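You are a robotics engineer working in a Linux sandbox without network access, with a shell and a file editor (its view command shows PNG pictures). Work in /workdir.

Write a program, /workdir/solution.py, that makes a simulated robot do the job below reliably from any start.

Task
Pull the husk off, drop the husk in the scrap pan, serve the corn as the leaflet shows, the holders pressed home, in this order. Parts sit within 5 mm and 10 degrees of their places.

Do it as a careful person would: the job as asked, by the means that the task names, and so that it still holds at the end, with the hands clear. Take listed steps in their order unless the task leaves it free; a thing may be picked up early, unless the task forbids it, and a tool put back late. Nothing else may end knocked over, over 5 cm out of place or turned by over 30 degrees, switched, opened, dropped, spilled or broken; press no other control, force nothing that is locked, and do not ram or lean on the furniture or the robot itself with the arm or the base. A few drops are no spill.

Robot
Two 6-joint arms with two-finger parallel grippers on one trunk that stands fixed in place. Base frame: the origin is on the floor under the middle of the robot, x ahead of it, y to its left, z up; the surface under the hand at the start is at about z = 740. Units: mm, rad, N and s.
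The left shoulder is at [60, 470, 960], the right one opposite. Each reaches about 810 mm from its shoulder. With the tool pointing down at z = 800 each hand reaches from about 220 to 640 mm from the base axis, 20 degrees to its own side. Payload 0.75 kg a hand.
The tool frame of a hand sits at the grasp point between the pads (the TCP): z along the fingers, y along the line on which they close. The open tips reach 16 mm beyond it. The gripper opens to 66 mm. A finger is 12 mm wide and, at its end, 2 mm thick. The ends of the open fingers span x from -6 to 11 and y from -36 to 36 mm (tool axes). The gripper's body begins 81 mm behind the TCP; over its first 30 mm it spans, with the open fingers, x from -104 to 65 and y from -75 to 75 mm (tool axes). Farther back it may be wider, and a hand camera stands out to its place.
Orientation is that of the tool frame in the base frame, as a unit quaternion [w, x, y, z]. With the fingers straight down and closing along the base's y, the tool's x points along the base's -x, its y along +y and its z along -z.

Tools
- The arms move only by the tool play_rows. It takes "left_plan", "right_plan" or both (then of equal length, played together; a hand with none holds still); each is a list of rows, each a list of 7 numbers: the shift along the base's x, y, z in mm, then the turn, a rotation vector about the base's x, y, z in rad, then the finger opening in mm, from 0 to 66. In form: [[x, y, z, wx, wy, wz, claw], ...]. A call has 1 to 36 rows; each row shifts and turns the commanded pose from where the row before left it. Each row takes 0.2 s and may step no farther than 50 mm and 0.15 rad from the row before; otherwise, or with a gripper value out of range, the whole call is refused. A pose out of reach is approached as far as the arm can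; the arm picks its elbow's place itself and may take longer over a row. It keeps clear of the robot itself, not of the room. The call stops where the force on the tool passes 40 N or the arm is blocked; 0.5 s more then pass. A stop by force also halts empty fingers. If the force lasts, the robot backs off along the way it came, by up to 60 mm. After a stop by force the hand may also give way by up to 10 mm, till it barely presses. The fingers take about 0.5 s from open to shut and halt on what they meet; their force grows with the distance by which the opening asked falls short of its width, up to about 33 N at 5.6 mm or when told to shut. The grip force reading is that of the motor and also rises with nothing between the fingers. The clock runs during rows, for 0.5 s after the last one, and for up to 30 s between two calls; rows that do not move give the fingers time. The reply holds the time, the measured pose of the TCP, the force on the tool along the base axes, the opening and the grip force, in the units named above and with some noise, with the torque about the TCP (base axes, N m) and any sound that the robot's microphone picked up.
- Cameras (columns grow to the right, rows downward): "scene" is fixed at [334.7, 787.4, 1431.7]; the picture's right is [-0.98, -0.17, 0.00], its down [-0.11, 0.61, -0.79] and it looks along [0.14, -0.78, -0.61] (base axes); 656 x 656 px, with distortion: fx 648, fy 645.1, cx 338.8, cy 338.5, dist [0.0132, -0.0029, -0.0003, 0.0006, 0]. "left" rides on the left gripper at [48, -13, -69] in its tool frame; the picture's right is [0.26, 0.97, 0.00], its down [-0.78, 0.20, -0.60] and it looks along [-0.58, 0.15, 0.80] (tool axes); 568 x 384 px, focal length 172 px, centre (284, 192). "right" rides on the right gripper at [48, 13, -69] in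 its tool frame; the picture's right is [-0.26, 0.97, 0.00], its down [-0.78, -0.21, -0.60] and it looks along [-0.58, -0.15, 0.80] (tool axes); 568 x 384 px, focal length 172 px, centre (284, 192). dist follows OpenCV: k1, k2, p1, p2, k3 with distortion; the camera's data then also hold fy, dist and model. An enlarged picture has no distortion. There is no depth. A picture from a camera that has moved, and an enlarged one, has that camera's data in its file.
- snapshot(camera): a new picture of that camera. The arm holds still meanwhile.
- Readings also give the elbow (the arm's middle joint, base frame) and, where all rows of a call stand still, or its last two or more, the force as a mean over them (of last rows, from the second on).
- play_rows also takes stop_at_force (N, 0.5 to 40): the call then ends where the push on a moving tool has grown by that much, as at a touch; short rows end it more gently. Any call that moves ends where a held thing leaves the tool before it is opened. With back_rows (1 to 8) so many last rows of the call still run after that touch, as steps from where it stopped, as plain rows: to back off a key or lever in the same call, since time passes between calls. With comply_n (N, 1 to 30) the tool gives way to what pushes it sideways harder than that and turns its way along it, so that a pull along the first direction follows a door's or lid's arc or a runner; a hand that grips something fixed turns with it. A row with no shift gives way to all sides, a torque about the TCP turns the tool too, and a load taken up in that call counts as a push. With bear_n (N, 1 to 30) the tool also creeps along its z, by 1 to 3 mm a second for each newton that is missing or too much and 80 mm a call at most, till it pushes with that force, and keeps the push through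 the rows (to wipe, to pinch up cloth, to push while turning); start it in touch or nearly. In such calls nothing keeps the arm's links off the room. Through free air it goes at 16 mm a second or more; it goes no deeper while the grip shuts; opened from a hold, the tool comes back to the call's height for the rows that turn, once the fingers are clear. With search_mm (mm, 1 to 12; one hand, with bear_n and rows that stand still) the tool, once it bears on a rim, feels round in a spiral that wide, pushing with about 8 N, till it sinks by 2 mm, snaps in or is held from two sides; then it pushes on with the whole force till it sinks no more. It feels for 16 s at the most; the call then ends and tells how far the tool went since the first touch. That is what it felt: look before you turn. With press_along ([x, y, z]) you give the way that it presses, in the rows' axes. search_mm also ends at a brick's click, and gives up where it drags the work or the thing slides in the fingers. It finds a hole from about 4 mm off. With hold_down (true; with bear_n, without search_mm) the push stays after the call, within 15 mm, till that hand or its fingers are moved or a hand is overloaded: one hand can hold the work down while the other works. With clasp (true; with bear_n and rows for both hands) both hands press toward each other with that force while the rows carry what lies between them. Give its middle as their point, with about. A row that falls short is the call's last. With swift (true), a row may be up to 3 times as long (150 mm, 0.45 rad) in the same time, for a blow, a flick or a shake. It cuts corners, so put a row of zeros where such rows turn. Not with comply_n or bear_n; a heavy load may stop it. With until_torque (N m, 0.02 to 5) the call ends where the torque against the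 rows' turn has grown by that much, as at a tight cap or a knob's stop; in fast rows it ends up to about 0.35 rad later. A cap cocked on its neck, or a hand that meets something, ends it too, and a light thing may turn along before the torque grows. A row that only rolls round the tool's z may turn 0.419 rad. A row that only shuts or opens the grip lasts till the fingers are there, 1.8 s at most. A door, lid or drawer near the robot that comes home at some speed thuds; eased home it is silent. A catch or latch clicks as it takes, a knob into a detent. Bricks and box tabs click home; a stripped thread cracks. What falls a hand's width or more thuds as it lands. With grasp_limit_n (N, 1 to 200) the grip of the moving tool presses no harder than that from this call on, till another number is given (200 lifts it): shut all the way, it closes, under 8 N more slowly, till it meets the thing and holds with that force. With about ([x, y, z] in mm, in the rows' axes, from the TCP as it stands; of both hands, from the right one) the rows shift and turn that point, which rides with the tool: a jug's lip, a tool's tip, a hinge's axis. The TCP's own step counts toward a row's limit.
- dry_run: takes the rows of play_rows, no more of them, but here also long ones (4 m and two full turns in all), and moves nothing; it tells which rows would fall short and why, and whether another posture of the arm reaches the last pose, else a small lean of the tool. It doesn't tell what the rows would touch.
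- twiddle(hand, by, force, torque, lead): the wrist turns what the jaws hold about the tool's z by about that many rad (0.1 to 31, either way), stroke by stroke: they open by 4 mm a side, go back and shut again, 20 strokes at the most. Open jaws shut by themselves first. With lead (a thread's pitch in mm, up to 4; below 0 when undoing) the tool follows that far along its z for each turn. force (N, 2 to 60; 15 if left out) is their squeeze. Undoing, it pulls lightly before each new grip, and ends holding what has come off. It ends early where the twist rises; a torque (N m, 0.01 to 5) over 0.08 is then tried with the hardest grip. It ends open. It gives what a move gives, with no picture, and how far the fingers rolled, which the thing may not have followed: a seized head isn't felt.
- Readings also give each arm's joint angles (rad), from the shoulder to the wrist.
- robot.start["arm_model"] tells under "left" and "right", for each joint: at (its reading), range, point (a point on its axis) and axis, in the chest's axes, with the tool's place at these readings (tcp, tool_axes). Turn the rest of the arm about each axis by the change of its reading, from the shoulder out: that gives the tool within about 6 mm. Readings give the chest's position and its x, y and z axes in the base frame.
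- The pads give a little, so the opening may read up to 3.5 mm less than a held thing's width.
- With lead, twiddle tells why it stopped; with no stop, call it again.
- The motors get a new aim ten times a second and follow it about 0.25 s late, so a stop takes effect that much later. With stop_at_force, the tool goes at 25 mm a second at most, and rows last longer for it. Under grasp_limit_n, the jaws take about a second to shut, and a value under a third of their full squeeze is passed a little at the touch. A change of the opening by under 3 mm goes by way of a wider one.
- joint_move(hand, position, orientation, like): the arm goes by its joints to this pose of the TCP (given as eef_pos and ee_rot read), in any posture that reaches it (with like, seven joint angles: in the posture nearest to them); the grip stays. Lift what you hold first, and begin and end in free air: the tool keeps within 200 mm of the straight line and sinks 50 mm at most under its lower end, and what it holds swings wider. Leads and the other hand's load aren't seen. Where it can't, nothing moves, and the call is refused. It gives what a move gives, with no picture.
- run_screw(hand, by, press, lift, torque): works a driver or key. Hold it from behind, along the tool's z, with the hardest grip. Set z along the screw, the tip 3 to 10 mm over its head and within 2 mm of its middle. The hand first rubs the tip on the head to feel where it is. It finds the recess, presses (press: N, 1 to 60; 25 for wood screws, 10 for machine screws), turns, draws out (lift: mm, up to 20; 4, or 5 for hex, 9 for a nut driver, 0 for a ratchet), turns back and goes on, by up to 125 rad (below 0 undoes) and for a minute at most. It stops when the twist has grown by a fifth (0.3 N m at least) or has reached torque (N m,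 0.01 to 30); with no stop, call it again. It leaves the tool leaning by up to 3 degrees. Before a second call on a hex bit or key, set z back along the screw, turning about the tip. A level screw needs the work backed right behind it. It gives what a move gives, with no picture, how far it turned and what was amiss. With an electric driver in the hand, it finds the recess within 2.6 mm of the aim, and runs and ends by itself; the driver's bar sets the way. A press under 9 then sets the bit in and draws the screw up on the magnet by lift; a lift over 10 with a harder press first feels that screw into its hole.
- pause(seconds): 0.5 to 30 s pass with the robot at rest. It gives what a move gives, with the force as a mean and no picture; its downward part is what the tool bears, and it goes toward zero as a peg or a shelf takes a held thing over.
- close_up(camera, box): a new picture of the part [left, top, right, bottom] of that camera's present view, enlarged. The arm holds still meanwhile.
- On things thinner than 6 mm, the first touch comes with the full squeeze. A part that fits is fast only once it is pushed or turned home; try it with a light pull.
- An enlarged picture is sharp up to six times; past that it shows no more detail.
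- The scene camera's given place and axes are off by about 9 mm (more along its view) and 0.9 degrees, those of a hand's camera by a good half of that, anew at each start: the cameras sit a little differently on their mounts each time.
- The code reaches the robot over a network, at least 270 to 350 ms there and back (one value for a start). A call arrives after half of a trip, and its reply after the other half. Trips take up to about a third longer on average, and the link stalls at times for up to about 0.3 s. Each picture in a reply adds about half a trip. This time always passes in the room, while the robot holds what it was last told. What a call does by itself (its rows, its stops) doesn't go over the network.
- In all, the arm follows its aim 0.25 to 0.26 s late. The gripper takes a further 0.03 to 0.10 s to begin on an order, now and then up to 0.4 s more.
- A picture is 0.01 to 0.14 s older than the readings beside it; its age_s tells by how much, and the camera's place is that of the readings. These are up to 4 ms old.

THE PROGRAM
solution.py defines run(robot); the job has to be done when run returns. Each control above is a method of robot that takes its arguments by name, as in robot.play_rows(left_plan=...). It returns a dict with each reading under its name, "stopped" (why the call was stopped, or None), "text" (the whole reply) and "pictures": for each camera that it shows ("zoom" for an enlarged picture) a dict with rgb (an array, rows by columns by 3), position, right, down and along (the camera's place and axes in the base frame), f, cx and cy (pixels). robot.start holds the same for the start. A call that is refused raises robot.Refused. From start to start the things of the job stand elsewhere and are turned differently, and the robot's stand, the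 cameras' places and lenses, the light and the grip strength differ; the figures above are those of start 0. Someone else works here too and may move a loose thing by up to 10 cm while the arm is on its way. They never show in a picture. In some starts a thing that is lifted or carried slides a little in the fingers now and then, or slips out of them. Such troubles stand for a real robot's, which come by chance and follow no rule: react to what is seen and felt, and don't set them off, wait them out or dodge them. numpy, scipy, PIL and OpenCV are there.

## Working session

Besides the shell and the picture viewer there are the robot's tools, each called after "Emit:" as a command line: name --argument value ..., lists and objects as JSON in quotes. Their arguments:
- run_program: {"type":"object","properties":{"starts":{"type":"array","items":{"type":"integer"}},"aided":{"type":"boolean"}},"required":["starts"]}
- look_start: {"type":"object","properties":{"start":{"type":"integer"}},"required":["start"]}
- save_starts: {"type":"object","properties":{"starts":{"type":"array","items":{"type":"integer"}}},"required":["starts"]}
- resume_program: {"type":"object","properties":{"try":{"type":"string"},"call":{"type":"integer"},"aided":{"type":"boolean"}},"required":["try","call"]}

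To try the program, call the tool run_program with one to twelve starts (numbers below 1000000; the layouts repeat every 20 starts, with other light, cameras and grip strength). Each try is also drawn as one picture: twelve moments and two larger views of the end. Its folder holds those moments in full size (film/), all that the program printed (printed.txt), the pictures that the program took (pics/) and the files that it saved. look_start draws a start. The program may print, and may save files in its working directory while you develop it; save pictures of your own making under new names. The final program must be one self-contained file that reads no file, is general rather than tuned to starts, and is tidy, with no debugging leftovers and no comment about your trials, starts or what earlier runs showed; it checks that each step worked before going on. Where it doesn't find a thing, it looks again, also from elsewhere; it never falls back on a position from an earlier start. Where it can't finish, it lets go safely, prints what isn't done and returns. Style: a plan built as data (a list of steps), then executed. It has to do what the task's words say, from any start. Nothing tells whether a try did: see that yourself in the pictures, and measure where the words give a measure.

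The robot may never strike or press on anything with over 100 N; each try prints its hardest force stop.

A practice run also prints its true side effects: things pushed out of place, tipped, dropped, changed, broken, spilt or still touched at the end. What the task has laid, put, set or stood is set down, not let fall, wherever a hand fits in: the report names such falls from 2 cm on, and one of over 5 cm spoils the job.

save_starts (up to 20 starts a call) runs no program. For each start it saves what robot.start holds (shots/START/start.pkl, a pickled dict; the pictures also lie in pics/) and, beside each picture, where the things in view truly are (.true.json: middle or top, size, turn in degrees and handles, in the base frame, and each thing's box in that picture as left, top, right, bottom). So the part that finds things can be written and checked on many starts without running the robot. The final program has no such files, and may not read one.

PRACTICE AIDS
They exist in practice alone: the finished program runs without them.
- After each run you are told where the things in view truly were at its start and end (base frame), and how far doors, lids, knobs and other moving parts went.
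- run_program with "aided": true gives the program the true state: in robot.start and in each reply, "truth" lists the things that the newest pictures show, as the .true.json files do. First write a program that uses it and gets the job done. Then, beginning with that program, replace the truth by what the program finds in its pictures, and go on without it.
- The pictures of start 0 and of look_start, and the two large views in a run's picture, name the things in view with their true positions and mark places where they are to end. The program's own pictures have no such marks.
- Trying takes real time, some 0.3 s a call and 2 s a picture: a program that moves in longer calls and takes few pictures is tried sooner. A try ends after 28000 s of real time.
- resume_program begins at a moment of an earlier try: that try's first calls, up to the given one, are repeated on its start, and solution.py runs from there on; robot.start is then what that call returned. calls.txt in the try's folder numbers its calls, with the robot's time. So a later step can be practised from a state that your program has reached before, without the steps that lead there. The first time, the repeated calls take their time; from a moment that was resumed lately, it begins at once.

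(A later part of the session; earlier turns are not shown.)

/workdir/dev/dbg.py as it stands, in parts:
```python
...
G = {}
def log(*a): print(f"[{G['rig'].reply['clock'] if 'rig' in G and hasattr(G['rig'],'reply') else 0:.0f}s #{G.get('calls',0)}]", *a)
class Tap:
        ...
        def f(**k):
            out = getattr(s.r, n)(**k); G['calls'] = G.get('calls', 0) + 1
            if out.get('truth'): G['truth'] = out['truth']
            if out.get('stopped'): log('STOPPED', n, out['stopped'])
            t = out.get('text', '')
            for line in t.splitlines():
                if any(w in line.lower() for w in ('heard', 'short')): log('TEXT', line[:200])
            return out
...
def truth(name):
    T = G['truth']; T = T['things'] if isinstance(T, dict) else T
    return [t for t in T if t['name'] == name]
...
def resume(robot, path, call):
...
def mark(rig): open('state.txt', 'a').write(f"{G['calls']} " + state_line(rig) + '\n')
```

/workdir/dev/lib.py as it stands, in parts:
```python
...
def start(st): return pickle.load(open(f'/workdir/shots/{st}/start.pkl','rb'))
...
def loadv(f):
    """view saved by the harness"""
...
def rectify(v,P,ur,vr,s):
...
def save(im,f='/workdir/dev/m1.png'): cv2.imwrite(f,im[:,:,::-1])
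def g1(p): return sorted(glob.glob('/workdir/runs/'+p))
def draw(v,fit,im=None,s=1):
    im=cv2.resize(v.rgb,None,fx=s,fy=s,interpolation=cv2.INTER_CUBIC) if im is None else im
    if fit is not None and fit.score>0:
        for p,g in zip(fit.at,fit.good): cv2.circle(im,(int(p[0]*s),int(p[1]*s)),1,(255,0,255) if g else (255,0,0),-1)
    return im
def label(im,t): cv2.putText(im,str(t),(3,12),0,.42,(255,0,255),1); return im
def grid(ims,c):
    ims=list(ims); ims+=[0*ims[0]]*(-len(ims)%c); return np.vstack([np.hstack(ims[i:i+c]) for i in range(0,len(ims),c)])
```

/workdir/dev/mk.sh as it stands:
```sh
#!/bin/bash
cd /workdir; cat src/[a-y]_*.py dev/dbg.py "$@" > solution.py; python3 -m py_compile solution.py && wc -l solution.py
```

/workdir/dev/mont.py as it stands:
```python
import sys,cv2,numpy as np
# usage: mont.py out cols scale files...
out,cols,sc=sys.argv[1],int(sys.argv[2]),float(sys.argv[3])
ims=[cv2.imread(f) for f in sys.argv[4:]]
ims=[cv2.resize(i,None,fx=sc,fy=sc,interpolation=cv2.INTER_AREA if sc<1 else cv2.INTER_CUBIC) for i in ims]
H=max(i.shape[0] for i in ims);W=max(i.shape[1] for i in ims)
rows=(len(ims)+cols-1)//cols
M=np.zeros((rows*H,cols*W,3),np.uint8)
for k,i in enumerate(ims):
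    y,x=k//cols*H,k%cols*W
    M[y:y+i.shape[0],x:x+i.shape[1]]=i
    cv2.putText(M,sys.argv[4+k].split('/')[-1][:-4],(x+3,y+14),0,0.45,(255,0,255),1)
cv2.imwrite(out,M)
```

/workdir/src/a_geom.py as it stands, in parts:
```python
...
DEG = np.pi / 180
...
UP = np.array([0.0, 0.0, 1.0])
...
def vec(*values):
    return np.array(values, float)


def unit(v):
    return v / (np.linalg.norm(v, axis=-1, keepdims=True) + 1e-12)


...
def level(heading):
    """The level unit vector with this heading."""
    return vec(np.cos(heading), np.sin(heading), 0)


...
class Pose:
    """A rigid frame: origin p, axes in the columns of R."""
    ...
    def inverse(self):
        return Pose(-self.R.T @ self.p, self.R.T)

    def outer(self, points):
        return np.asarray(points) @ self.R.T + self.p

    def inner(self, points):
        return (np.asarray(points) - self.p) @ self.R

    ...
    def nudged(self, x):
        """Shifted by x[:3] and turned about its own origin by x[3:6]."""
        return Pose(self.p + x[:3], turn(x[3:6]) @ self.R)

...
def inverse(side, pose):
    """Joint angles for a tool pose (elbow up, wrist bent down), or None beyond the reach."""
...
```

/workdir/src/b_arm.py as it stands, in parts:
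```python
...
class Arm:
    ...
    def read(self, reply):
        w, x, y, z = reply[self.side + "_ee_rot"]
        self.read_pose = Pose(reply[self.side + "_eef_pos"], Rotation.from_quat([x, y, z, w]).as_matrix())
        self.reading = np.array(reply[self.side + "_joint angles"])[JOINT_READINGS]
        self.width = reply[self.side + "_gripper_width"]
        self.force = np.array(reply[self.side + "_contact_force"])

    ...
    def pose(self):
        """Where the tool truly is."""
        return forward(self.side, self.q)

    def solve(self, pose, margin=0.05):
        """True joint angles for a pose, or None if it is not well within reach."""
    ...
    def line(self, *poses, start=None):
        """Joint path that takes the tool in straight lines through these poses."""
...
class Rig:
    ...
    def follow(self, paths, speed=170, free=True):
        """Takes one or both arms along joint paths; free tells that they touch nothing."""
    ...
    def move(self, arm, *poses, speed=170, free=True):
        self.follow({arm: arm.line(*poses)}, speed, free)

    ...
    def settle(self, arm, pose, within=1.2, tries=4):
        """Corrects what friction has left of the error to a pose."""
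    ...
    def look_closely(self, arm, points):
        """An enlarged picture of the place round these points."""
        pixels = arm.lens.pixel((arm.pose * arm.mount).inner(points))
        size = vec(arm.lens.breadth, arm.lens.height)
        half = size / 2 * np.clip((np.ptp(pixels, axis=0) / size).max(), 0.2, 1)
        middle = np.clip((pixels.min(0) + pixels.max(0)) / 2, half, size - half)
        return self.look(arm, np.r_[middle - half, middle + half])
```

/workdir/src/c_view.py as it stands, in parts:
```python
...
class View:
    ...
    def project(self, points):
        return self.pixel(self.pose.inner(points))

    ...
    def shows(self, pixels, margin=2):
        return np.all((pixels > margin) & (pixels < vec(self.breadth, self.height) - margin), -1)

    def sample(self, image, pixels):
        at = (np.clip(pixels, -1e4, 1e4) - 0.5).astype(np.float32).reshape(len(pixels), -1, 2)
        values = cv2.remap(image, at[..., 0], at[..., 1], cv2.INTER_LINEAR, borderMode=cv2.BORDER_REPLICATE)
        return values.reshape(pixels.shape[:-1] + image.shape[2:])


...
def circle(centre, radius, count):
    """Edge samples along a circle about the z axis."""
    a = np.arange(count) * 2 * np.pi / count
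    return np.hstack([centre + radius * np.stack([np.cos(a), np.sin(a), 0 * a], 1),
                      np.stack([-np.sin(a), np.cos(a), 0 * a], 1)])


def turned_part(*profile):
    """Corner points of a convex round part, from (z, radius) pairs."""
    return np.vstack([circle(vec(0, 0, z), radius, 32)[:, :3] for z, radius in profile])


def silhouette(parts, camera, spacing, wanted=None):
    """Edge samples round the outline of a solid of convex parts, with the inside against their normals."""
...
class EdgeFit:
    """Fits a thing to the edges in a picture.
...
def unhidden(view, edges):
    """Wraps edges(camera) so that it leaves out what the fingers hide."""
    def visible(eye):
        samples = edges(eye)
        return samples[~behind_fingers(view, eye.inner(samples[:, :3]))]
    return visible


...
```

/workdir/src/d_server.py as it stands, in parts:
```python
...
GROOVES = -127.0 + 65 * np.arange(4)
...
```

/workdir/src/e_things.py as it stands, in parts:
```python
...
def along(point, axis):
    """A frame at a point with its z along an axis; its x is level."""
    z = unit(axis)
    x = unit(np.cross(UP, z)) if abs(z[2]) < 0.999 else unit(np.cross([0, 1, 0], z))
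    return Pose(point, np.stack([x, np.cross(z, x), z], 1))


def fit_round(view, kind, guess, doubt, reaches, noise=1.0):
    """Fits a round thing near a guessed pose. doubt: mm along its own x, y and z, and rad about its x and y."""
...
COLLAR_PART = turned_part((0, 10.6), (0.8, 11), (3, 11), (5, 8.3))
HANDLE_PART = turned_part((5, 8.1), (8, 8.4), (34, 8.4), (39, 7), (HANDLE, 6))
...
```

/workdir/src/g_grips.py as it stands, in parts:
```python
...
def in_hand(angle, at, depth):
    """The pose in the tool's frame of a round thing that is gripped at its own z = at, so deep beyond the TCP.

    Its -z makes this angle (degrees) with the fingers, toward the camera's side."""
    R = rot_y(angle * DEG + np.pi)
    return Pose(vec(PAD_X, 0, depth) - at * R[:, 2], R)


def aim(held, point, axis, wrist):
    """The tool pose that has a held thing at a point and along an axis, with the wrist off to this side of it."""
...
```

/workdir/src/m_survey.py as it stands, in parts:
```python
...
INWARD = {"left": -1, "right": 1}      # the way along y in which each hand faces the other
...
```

View /workdir/dev/m1.png

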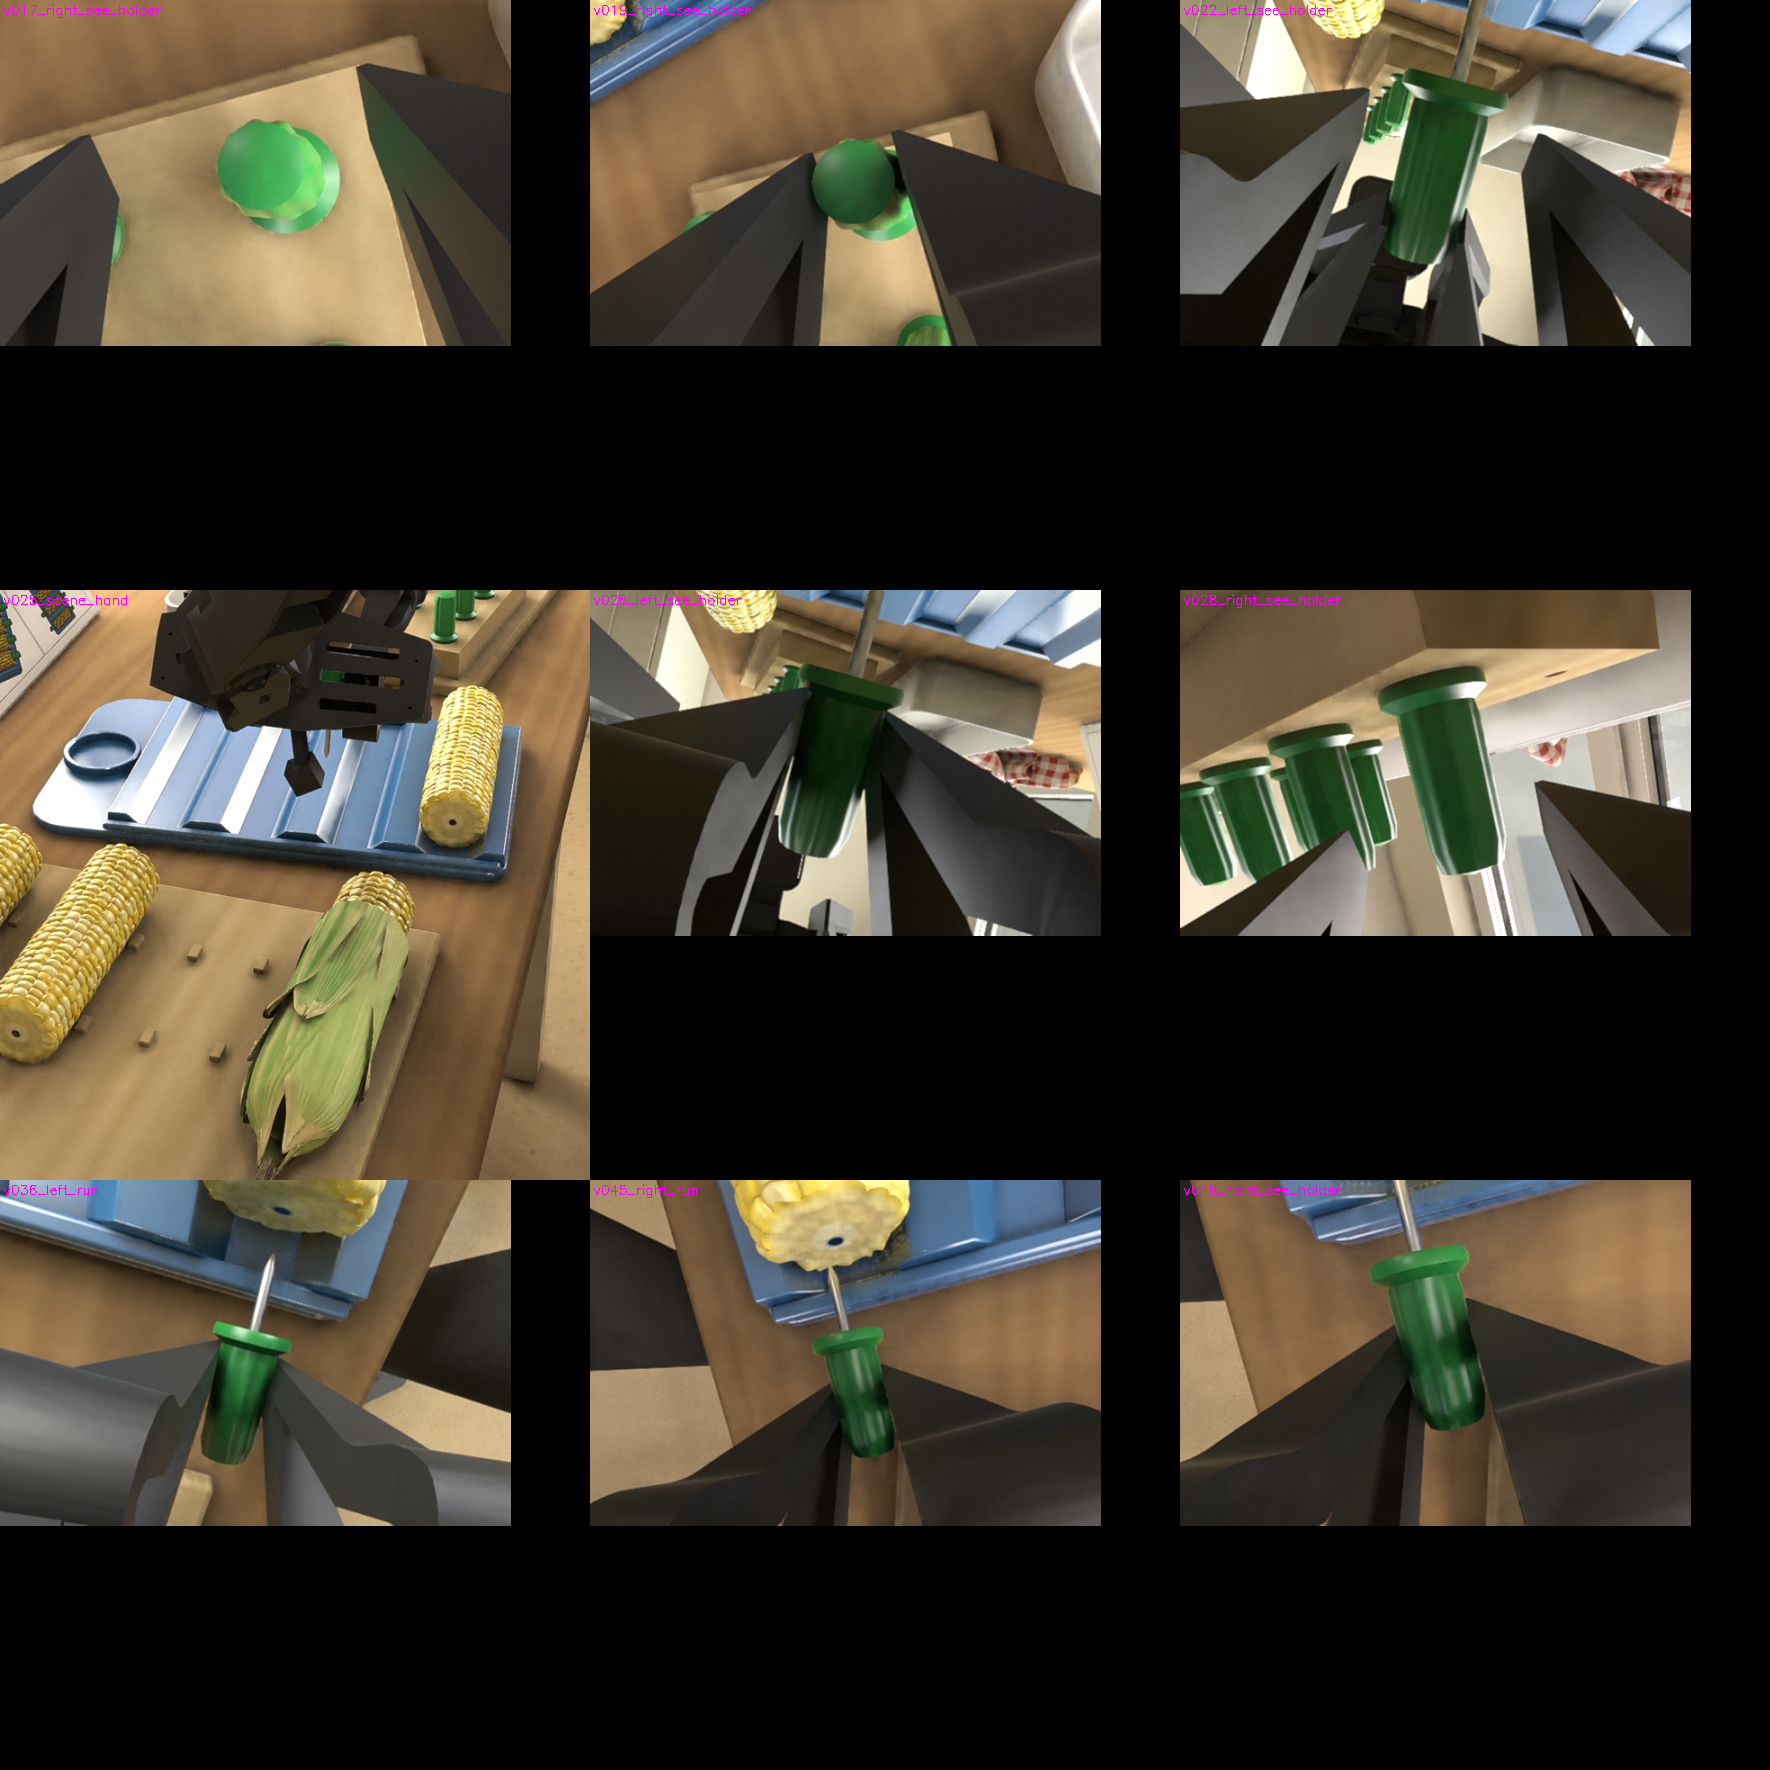

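```bash
cd /workdir/dev; cat > t15.py <<'EOF'
from lib import *
ims=[]
for st in (1,2,6,8):
    V=lambda n: loadv(g1(f'012_start{st}/v{n:03d}*.png')[0])
    e=V(46); Rh=e.arms['right'].held; Lh=e.arms['left'].held
    print(st,'right axis pt',Rh.outer([0,0,22]),Rh.R[:,2],'left',Lh.outer([0,0,14]),Lh.R[:,2])
    for n,h in ((26,Lh),(22,None),(28,None)):
        v=V(n); 
        if n==26: P=v.arm.pose*h
        elif n==22: t=V(23); P=t.arm.pose*Lh
        else: P=V(38).arms['right'].held; P=None
        im=v.rgb.copy()
        if P is not None:
            for p in v.project(P.outer(silhouette([COLLAR_PART,HANDLE_PART],P.inverse()*v.pose,1.5)[:,:3])): cv2.circle(im,(int(p[0]),int(p[1])),1,(255,0,255),-1)
        ims.append(label(im[:,100:468].copy(),f'{st} {n}'))
save(grid([ims[i*3+j] for j in range(3) for i in range(4)],4))
EOF
python3 t15.py
```

```text
1 right axis pt [3.06 0.95 1.33] [-0.92  0.01 -0.38] left [ 3.74 -0.34  4.98] [-0.95 -0.   -0.32]
2 right axis pt [4.05 0.28 0.95] [-0.93  0.01 -0.37] left [ 2.79 -0.34  3.34] [-0.93 -0.01 -0.38]
6 right axis pt [ 3.79  1.14 -1.51] [-0.91 -0.02 -0.41] left [2.84 0.07 4.79] [-0.95 -0.   -0.31]
8 right axis pt [3.91 0.5  0.06] [-0.92  0.02 -0.38] left [3.35 0.36 5.65] [-0.94 -0.01 -0.34]
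```

View /workdir/dev/m1.png

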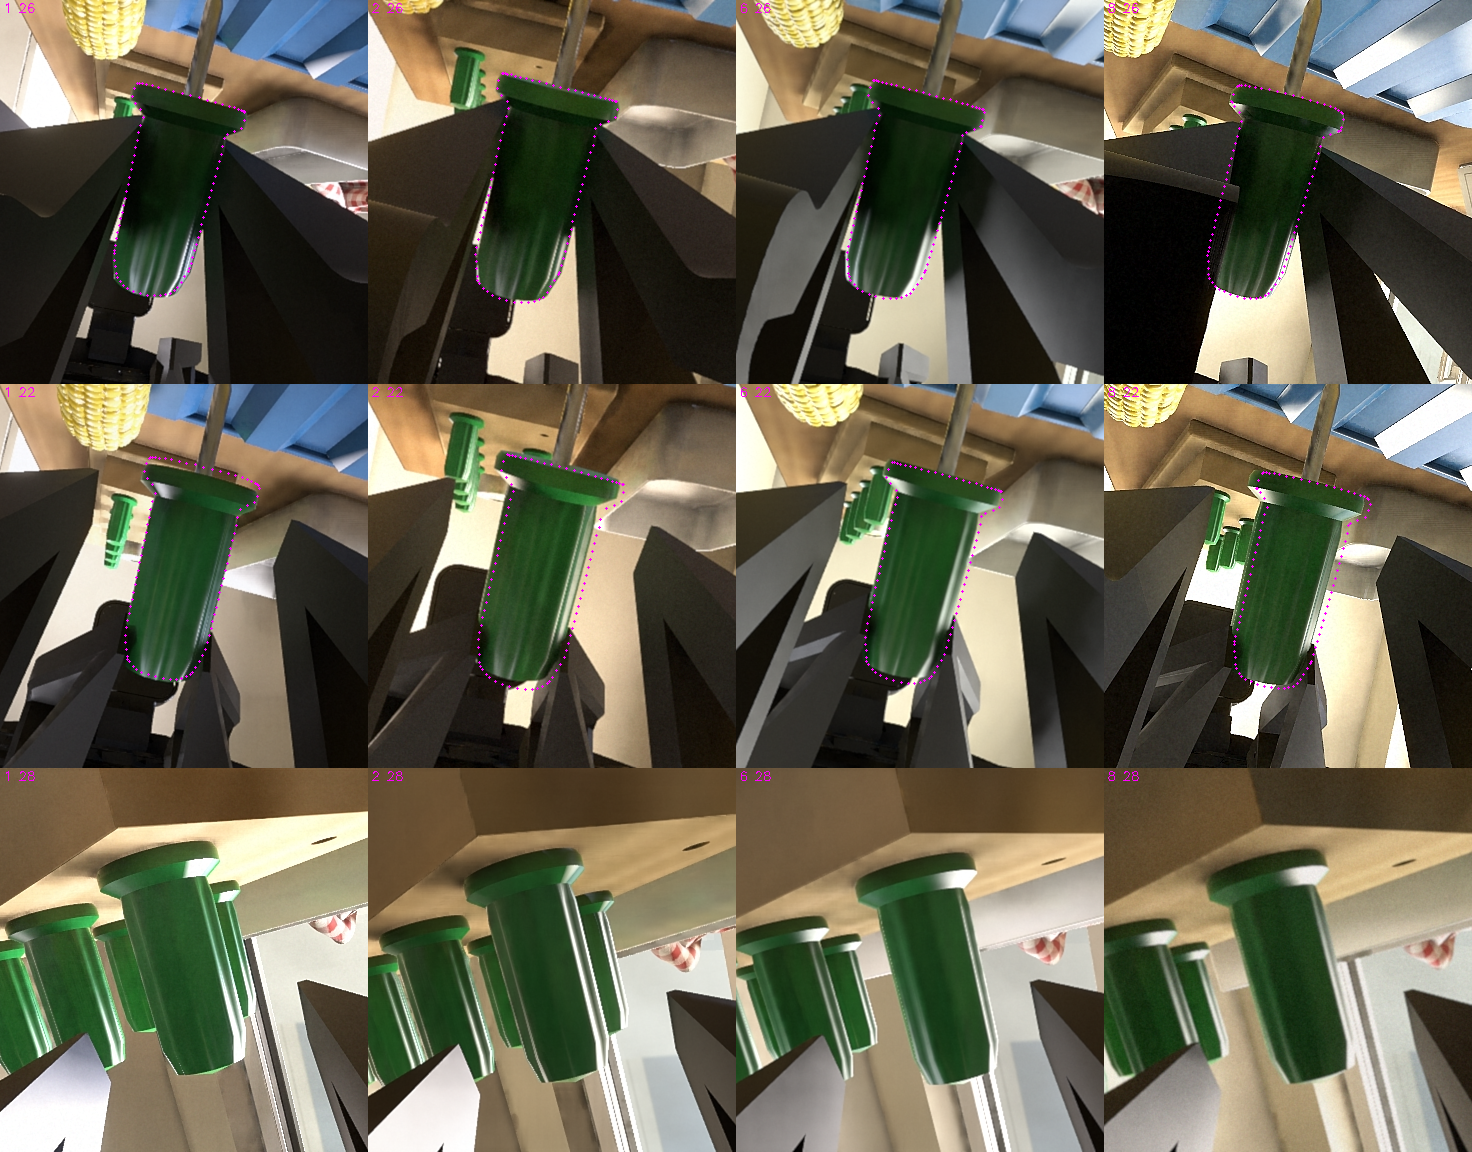

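```bash
cd /workdir/dev; cat > t16.py <<'EOF'
from lib import *
import re
ims=[]
for st in (1,2,6,8):
    V=lambda n: loadv(g1(f'012_start{st}/v{n:03d}*.png')[0])
    e=V(46); Rh=e.arms['right'].held
    p=np.array(re.findall(r'shut right p \[([^\]]*)\]',open(f'/workdir/runs/012_start{st}/printed.txt').read())[1].split(),float)
    R=aim(in_hand(68,22,6),vec(0,0,0),UP,-level(-45*DEG)).R; near=(Pose(p,R)*Rh).outer([0,0,22])
    out=[]
    for n in (16,18):
        v=V(n); f=fit_round(v,holder_features,along(vec(near[0],near[1],776),UP),vec(5,5,.3,.003,.003),(5,3,1.5,.8)); out+=[f.pose.outer([0,0,22])-near,round(f.share,2)]
    v=V(28); f=fit_round(v,holder_features,along(vec(near[0],near[1],776),UP),vec(5,5,2,.003,.003),(5,3,1.5,.8)); out+=[f.pose.outer([0,0,22])-near]
    print(st,near,*out)
    for n in (30,33,36,39,42,45):
        v=V(n); s=v.server; out=-INWARD[v.arm.side]*s.R[:,1]; P=along(s.outer([GROOVES[0],0,30.5])+75*out,out)
        ims.append(label(rectify(v,P,(-26,26),(-26,26),4.5),f'{st} {n}'))
save(grid(ims,6))
EOF
python3 t16.py
```

```text
1 [ 335.93 -184.58  798.46] [ 0.    0.   -0.46] 0.0 [-0.89 -2.69 -0.48] 0.91 [ 2.87 -3.04 -0.96]
2 [ 340.95 -166.26  797.99] [0.   0.   0.01] 0.0 [-0.4  -1.79 -0.  ] 0.94 [ 0.38 -4.53 -0.27]
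6 [ 360.01 -176.6   800.65] [ 2.34 -3.21 -2.65] 0.48 [ 2.38 -3.82 -2.67] 0.86 [ 3.84 -5.46 -0.99]
8 [ 357.46 -171.85  798.96] [ 0.    0.   -0.96] 0.0 [-0.26 -3.68 -0.97] 0.78 [ 3.59 -5.06 -0.46]
```

View /workdir/dev/m1.png

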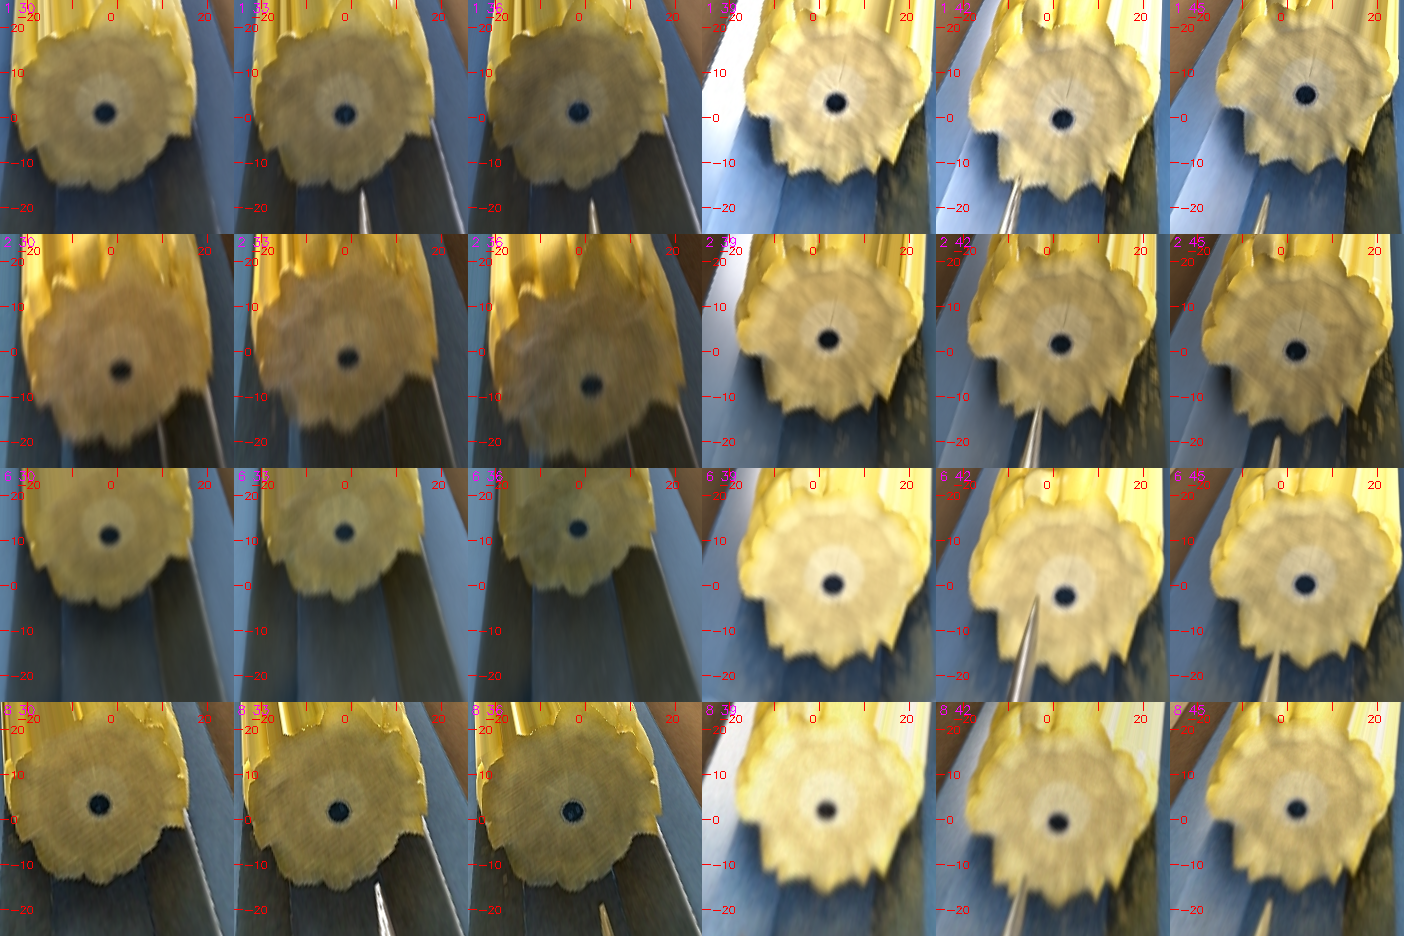

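```bash
cd /workdir/dev; cat > t17.py <<'EOF'
from lib import *
s=start(0); print({k:v for k,v in s.items() if k.startswith('left')}); print({k:v for k,v in s['pictures']['left'].items() if k!='rgb'})
ims=[]
for st,tz in ((1,(770,768)),(2,(771,768)),(6,(768,769)),(8,(769,770))):
    V=lambda n: loadv(g1(f'012_start{st}/v{n:03d}*.png')[0])
    for ns,t in zip(((35,36),(44,45)),tz):
      out=[]
      for n in ns:
        v=V(n); S=v.server; spread=vec(4,4,4,.015,.015,.015)
        cam=lambda x: S.inverse()*v.pose.nudged(x*spread)
        f=EdgeFit(v,cam,np.zeros(6),[(unhidden(v,visible_server_edges),server_response)],(4,2.5,1.5,.8))
        h=fit_round(v,holder_features,v.arm.pose*v.arm.held,vec(2,2,2,.06,.06),(3,1.5,.8))
        H=cam(f.x)*v.pose.inverse()*h.pose
        out+=[round(f.share,2),len(f.at),f.x*spread*[1,1,1,57,57,57],(H.outer([0,0,10])[2]+740).round(1),(H.outer([0,0,-20])[2]+740).round(1),'|']
        if st in(1,6): ims.append(draw(v,f))
      print(st,t,*out)
save(grid(ims,4)[::1,::1])
EOF
python3 t17.py; python3 mont.py m2.png 1 0.7 m1.png
```

```text
{'left_eef_pos': [285.8, 43.4, 1039.4], 'left_ee_rot': [-0.006, 0.002, 1.0, 0.01], 'left_contact_force': [0.2, -1.3, 0.1], 'left_wrist_torque': [0.03, -0.02, -0.02], 'left_gripper_width': 66.0, 'left_gripper_force': 0.1, 'left_joint angles': [1.084, 0.475, 0.0, 0.963, 0.002, 1.728, 1.079], 'left_elbow': [149.0, 302.1, 1200.0]}
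{'position': array([ 239.2,   29.9, 1109.5]), 'right': array([-0.25,  0.97,  0.02]), 'down': array([0.78, 0.19, 0.59]), 'along': array([ 0.57,  0.17, -0.81]), 'f': 171.9, 'cx': 284.0, 'cy': 192.0, 'age_s': 0.04}
1 770 0.23 119 [-0.69 -0.01 -0.41  0.17 -0.15 -0.13] 769.3 768.9 | 0.19 86 [-1.1   0.11 -0.2   0.14 -0.32  0.18] 769.9 769.6 |
1 768 0.27 132 [-1.57  0.64 -2.71 -0.21 -0.    0.46] 767.1 766.7 | 0.46 87 [-1.84  1.2  -2.84  0.05 -0.04  0.1 ] 767.4 767.3 |
2 771 0.42 179 [-3.81  0.09 -0.05  0.6  -1.05 -0.  ] 769.4 769.1 | 0.32 74 [-1.51 -0.41 -1.17  0.13  0.13  0.7 ] 768.6 767.8 |
2 768 0.52 132 [-2.32 -0.28 -2.33  0.72 -0.22  0.29] 767.5 767.6 | 0.54 87 [-2.26  0.09 -2.38  0.49 -0.23  0.41] 767.7 767.7 |
6 768 0.32 151 [-1.4   0.36 -1.93  0.15 -0.2   0.29] 768.4 769.0 | 0.37 77 [-1.39 -0.34 -1.98  0.24 -0.19  0.34] 769.3 769.5 |
6 769 0.19 135 [-1.15 -1.51  1.81 -0.17 -0.19  0.68] 771.3 771.1 | 0.2 102 [ 0.45 -2.33  5.5  -0.05 -0.44  0.72] 775.5 775.4 |
8 769 0.35 126 [-1.58  0.4   0.1   0.45  0.1   0.21] 771.4 770.4 | 0.43 84 [-2.17  0.56 -2.48  0.08  0.34  0.33] 769.0 768.7 |
8 770 0.34 138 [-1.21 -0.11 -1.61 -0.01  0.14 -0.4 ] 767.6 767.5 | 0.38 87 [-1.02  0.26 -1.7  -0.17 -0.    0.5 ] 767.8 767.6 |
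```

View /workdir/dev/m2.png

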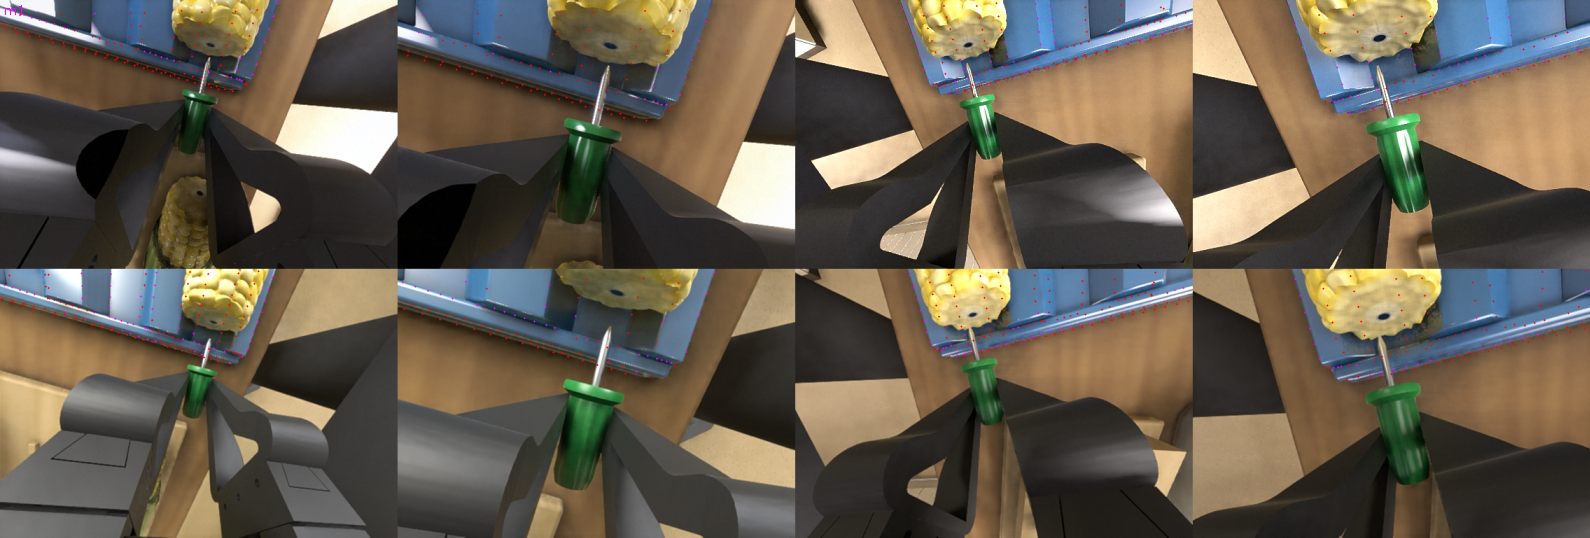

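```bash
cd /workdir; cat >> src/e_things.py <<'EOF'


# A cob's frame lies in its middle.
COB_RADIUS, COB_END, COB_AXIS_Z = 22.0, 75.0, 30.5


def find_hole(view, guess, outward):
    """The ray (base frame) to the dark dot in a cob's end face near a guessed point, or None."""
    face, step = along(guess, outward), 0.25
    u, v = np.meshgrid(np.arange(-16, 16, step), np.arange(-34, 34, step))
    pixels = view.project(face.outer(np.stack([u, v, 0 * u], -1)))
    image = cv2.GaussianBlur(view.sample(view.image, pixels), (0, 0), 0.5 / step)
    corn = (2 * image[..., 0] - image[..., 2]) * view.shows(pixels)
    ring = np.sort([np.roll(corn, np.round(p[:2] / step).astype(int), (0, 1)) for p in circle(0, 4.5, 12)], 0)[2]
    contrast = (ring - corn) / (ring + 0.1) * view.shows(pixels, 8) * (np.abs(u) < 11) * (np.abs(v) < 29)
    top = np.unravel_index(contrast.argmax(), u.shape)
    if contrast[top] < 0.2:
        return None
    dark = np.clip(0.7 * ring[top] + 0.3 * corn[top] - corn, 0, 0.3 * (ring[top] - corn[top]))
    dark *= np.hypot(u - u[top], v - v[top]) < 4
    return unit(face.outer(vec((dark * u).sum(), (dark * v).sum(), 0) / dark.sum()) - view.pose.p)
EOF
cd dev; cat > t18.py <<'EOF'
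from lib import *
for st in (1,2,6,8):
    V=lambda n: loadv(g1(f'012_start{st}/v{n:03d}*.png')[0])
    for ns in ((30,33,36),(39,42,45)):
        A=np.zeros((3,3));b=np.zeros(3);o=[]
        for n in ns:
            v=V(n); s=v.server; out=-INWARD[v.arm.side]*s.R[:,1]; r=find_hole(v,s.outer([GROOVES[0],0,30.5])+75*out,out)
            o.append(s.inner(v.pose.p+r*(770.5-v.pose.p[2])/r[2])[:2]); Q=np.eye(3)-np.outer(r,r); A+=Q; b+=Q@v.pose.p
        print(st,*o,s.inner(np.linalg.solve(A,b)))
EOF
python3 t18.py; cd ..
cat > dev/x7.py <<'EOF'
def holder_box(P): return P.outer([[x, y, z] for x in (-20, 20) for y in (-20, 20) for z in (-8, 48)])
def near(name, p): 
    T = truth(name); return min(T, key=lambda t: np.linalg.norm(np.array(t['centre']) - p)) if T else None
def run(robot):
    rig = resume(robot, '012_start1', 109); L, Rr = rig.arms; server = G['server']; Y = server.R[:, 1]; holes = {}
    dz = {L: 0.5, Rr: 2.5}
    for arm in rig.arms:
        out = -INWARD[arm.side] * Y; hole = server.outer([GROOVES[0], 0, 30.5]) + 75 * out
        v = rig.look_closely(arm, np.vstack([holder_box(arm.pose * arm.held), along(hole, out).outer(turned_part((0, 24)))]))
        r = find_hole(v, hole, out); holes[arm] = v.pose.p + r * (770.5 + dz[arm] - v.pose.p[2]) / r[2]
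        P = aim(arm.held, holes[arm] + 23 * out, out, UP); rig.move(arm, P, speed=30); rig.settle(arm, P, within=.5)
    for gap in (23, 20, 17, 14, 10, 5, 0, -5, -10, -15, -20):
        goal = {arm: aim(arm.held, holes[arm] - gap * INWARD[arm.side] * Y, -INWARD[arm.side] * Y, UP) for arm in rig.arms}
        if gap < 23: rig.follow({arm: arm.line(goal[arm]) for arm in rig.arms}, speed=20, free=False)
        s = f'{gap} '
        for arm in rig.arms:
            rig.look_closely(arm, np.vstack([holder_box(arm.pose * arm.held), along(holes[arm], Y).outer(turned_part((0, 24)))]))
            H = arm.pose * arm.held; s += f"{server.R.T @ (H.p - holes[arm])} F{arm.force} {near('corn holder', H.p)['centre']} | "
        log(s, near('trimmed cob', holes[Rr])['centre'])
    mark(rig)
EOF
dev/mk.sh dev/x7.py
```

```text
1 [-124.24   74.64] [-125.62   74.79] [-125.58   74.59] [-124.27   79.64   43.85]
1 [-123.72  -73.51] [-124.9   -75.16] [-123.91  -72.7 ] [-121.05  -82.24   49.57]
2 [-127.39   76.17] [-126.17   75.4 ] [-127.27   76.74] [-126.     78.31   39.73]
2 [-125.21  -73.8 ] [-125.54  -74.38] [-125.09  -74.98] [-124.62  -76.86   36.25]
6 [-126.23   70.95] [-126.69   71.52] [-126.8    71.06] [-125.67   74.05   39.27]
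6 [-123.99  -74.94] [-124.11  -75.99] [-123.1   -74.93] [-122.74  -78.64   38.09]
8 [-123.4    73.57] [-124.47   74.34] [-124.55   74.29] [-121.42   81.52   48.38]
8 [-125.7   -74.13] [-125.76  -75.32] [-125.4   -73.99] [-124.56  -76.87   36.  ]
967 solution.py
```

Emit:
resume_program --try "012_start1" --call 109 --aided true

```text
start 1: the program crashed; ended at 235 s after 42 calls; force stops 1, the hardest at 40 N; side effects: cob server is still touched; cob holder0 is still touched; cob holder4 is still touched; picture: runs/013_start1/film.png
truly, at the start (base frame, mm): husk middle [336.0, 329.0, 778.0], turned -96.0 degrees; scrap pan inside top [527.0, -286.0, 744.0], turned 80.0 degrees; corn server middle [455.0, 10.0, 749.0], turned -94.0 degrees; trimmed cob middle [330.0, 262.0, 778.0], turned 86.0 degrees; trimmed cob middle [408.0, 265.0, 774.0], turned -100.0 degrees; trimmed cob middle [484.0, 258.0, 774.0], turned -100.0 degrees; trimmed cob middle [561.0, 252.0, 774.0], turned -100.0 degrees; butter crock middle [354.0, -389.0, 770.0], turned -93.0 degrees; corn holder middle [341.0, -185.0, 786.0], turned -93.0 degrees; corn holder middle [339.0, -231.0, 786.0], turned -93.0 degrees; corn holder middle [336.0, -277.0, 786.0], turned -93.0 degrees; corn holder middle [334.0, -323.0, 786.0], turned -93.0 degrees; corn holder middle [389.0, -187.0, 786.0], turned -93.0 degrees; corn holder middle [387.0, -233.0, 786.0], turned -93.0 degrees; corn holder middle [384.0, -279.0, 786.0], turned -93.0 degrees; corn holder middle [382.0, -325.0, 786.0], turned -93.0 degrees
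truly, at the end (base frame, mm): husk middle [336.0, 329.0, 778.0], turned -95.0 degrees; scrap pan inside top [527.0, -286.0, 744.0], turned 80.0 degrees; corn server middle [456.0, 10.0, 749.0], turned -94.0 degrees; trimmed cob middle [330.0, 262.0, 778.0], turned 85.0 degrees; trimmed cob middle [334.0, 19.0, 771.0], turned 6.0 degrees; trimmed cob middle [484.0, 258.0, 774.0], turned -87.0 degrees; trimmed cob middle [561.0, 252.0, 774.0], turned -87.0 degrees; corn holder middle [329.0, -71.0, 771.0], turned 173.0 degrees; corn holder middle [334.0, -323.0, 786.0], turned -93.0 degrees; corn holder middle [339.0, 111.0, 767.0], turned -38.0 degrees; corn holder middle [387.0, -233.0, 786.0], turned -93.0 degrees; corn holder middle [384.0, -279.0, 786.0], turned -93.0 degrees; corn holder middle [382.0, -325.0, 786.0], turned -93.0 degrees; holder board middle [360.0, -291.0, 758.0], turned -93.0 degrees; cob board middle [449.0, 299.0, 748.0], turned -95.0 degrees; scrap pan middle [527.0, -286.0, 765.0], turned -100.0 degrees

[209s #129] 17 [ 2.21 17.29  0.1 ] F[-3.   3.4  0.9] [338.0, 120.0, 770.0] | [ -1.45 -15.76  -0.52] F[-2.7 -4.2  2.8] [325.0, -81.0, 770.0] |  [331.0, 19.0, 771.0]
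[212s #132] 14 [ 2.07 15.83  0.61] F[-1.9  3.8  1.3] [338.0, 119.0, 770.0] | [  0.79 -13.92  -0.19] F[-3.2 -5.7  3.3] [326.0, -80.0, 770.0] |  [332.0, 19.0, 770.0]
[215s #135] 10 [ 1.74 13.96  0.35] F[-4.2  6.4  2.7] [338.0, 117.0, 770.0] | [  0.43 -11.98  -1.38] F[-4.  -7.9  4.2] [326.0, -78.0, 769.0] |  [332.0, 19.0, 770.0]
[218s #138] 5 [ 2.22 12.   -2.09] F[-4.2  9.2  4.2] [338.0, 115.0, 768.0] | [-0.21 -7.49 -1.24] F[-3.9 -6.7  2.9] [326.0, -73.0, 769.0] |  [332.0, 19.0, 770.0]
[221s #141] 0 [ 2.54  9.48 -2.89] F[-5.1 11.6  3.6] [338.0, 113.0, 767.0] | [ 0.5  -6.88 -2.48] F[ -6.1 -12.5   6.7] [327.0, -73.0, 769.0] |  [332.0, 19.0, 770.0]
[224s #144] -5 [ 3.02  7.74 -4.01] F[-5.9 15.8  8.1] [338.0, 111.0, 767.0] | [ 1.62 -5.52 -4.16] F[ -8.  -17.5  11.2] [328.0, -72.0, 767.0] |  [333.0, 19.0, 770.0]
[227s #147] -10 [ 3.17  7.99 -4.77] F[-9.5 21.8 12.1] [338.0, 111.0, 767.0] | [ 1.99 -4.71 -5.06] F[-11.4 -24.9  14.6] [328.0, -72.0, 767.0] |  [333.0, 19.0, 770.0]
[231s #150] -15 [ 3.13  7.17 -5.83] F[-11.1  25.9  14.6] [339.0, 112.0, 767.0] | [ 2.93 -3.95 -5.42] F[-11.  -27.5  17.2] [328.0, -71.0, 766.0] |  [333.0, 20.0, 770.0]
[231s #151] STOPPED play_rows stopped in row 9 (right hand): the force on the tool passed its limit at 40 N (the readings are from after the stop); the commanded pose is now the measured one
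Traceback (most recent call last):
  File "solution.py", line 961, in run
    if gap < 23: rig.follow({arm: arm.line(goal[arm]) for arm in rig.arms}, speed=20, free=False)
                 ~~~~~~~~~~^^^^^^^^^^^^^^^^^^^^^^^^^^^^^^^^^^^^^^^^^^^^^^^^^^^^^^^^^^^^^^^^^^^^^^
  File "solution.py", line 326, in follow
    self.play({arm: arm.commands(qs) for arm, qs in points.items()})
    ~~~~~~~~~^^^^^^^^^^^^^^^^^^^^^^^^^^^^^^^^^^^^^^^^^^^^^^^^^^^^^^^
  File "solution.py", line 320, in play
    raise Trouble(f"a move was cut short: {self.reply['stopped'] or 'out of reach'}")
<run_path>.Trouble: a move was cut short: stopped in row 9 (right hand): the force on the tool passed its limit at 40 N (the readings are from after the stop); the commanded pose is now the measured one
```

```bash
cd /workdir; head -3 runs/013_start1/printed.txt; python3 dev/mont.py dev/m1.png 4 0.7 runs/013_start1/v0{03,05,07,11,04,06,08,12,15,19,16,20}*.png
```

```text
[204s #123] 23 [ 1.27 21.63 -0.2 ] F[-1.   1.9  1. ] [338.0, 125.0, 769.0] | [  0.01 -23.22   0.67] F[ 0.8 -0.1 -3.1] [325.0, -88.0, 772.0] |  [331.0, 19.0, 771.0]
[206s #126] 20 [ 2.22 20.21  0.15] F[-3.2  3.   1.4] [339.0, 123.0, 770.0] | [  0.47 -19.5    0.84] F[-2.1 -3.7  1.8] [325.0, -85.0, 771.0] |  [332.0, 19.0, 771.0]
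[209s #129] 17 [ 2.21 17.29  0.1 ] F[-3.   3.4  0.9] [338.0, 120.0, 770.0] | [ -1.45 -15.76  -0.52] F[-2.7 -4.2  2.8] [325.0, -81.0, 770.0] |  [331.0, 19.0, 771.0]
```

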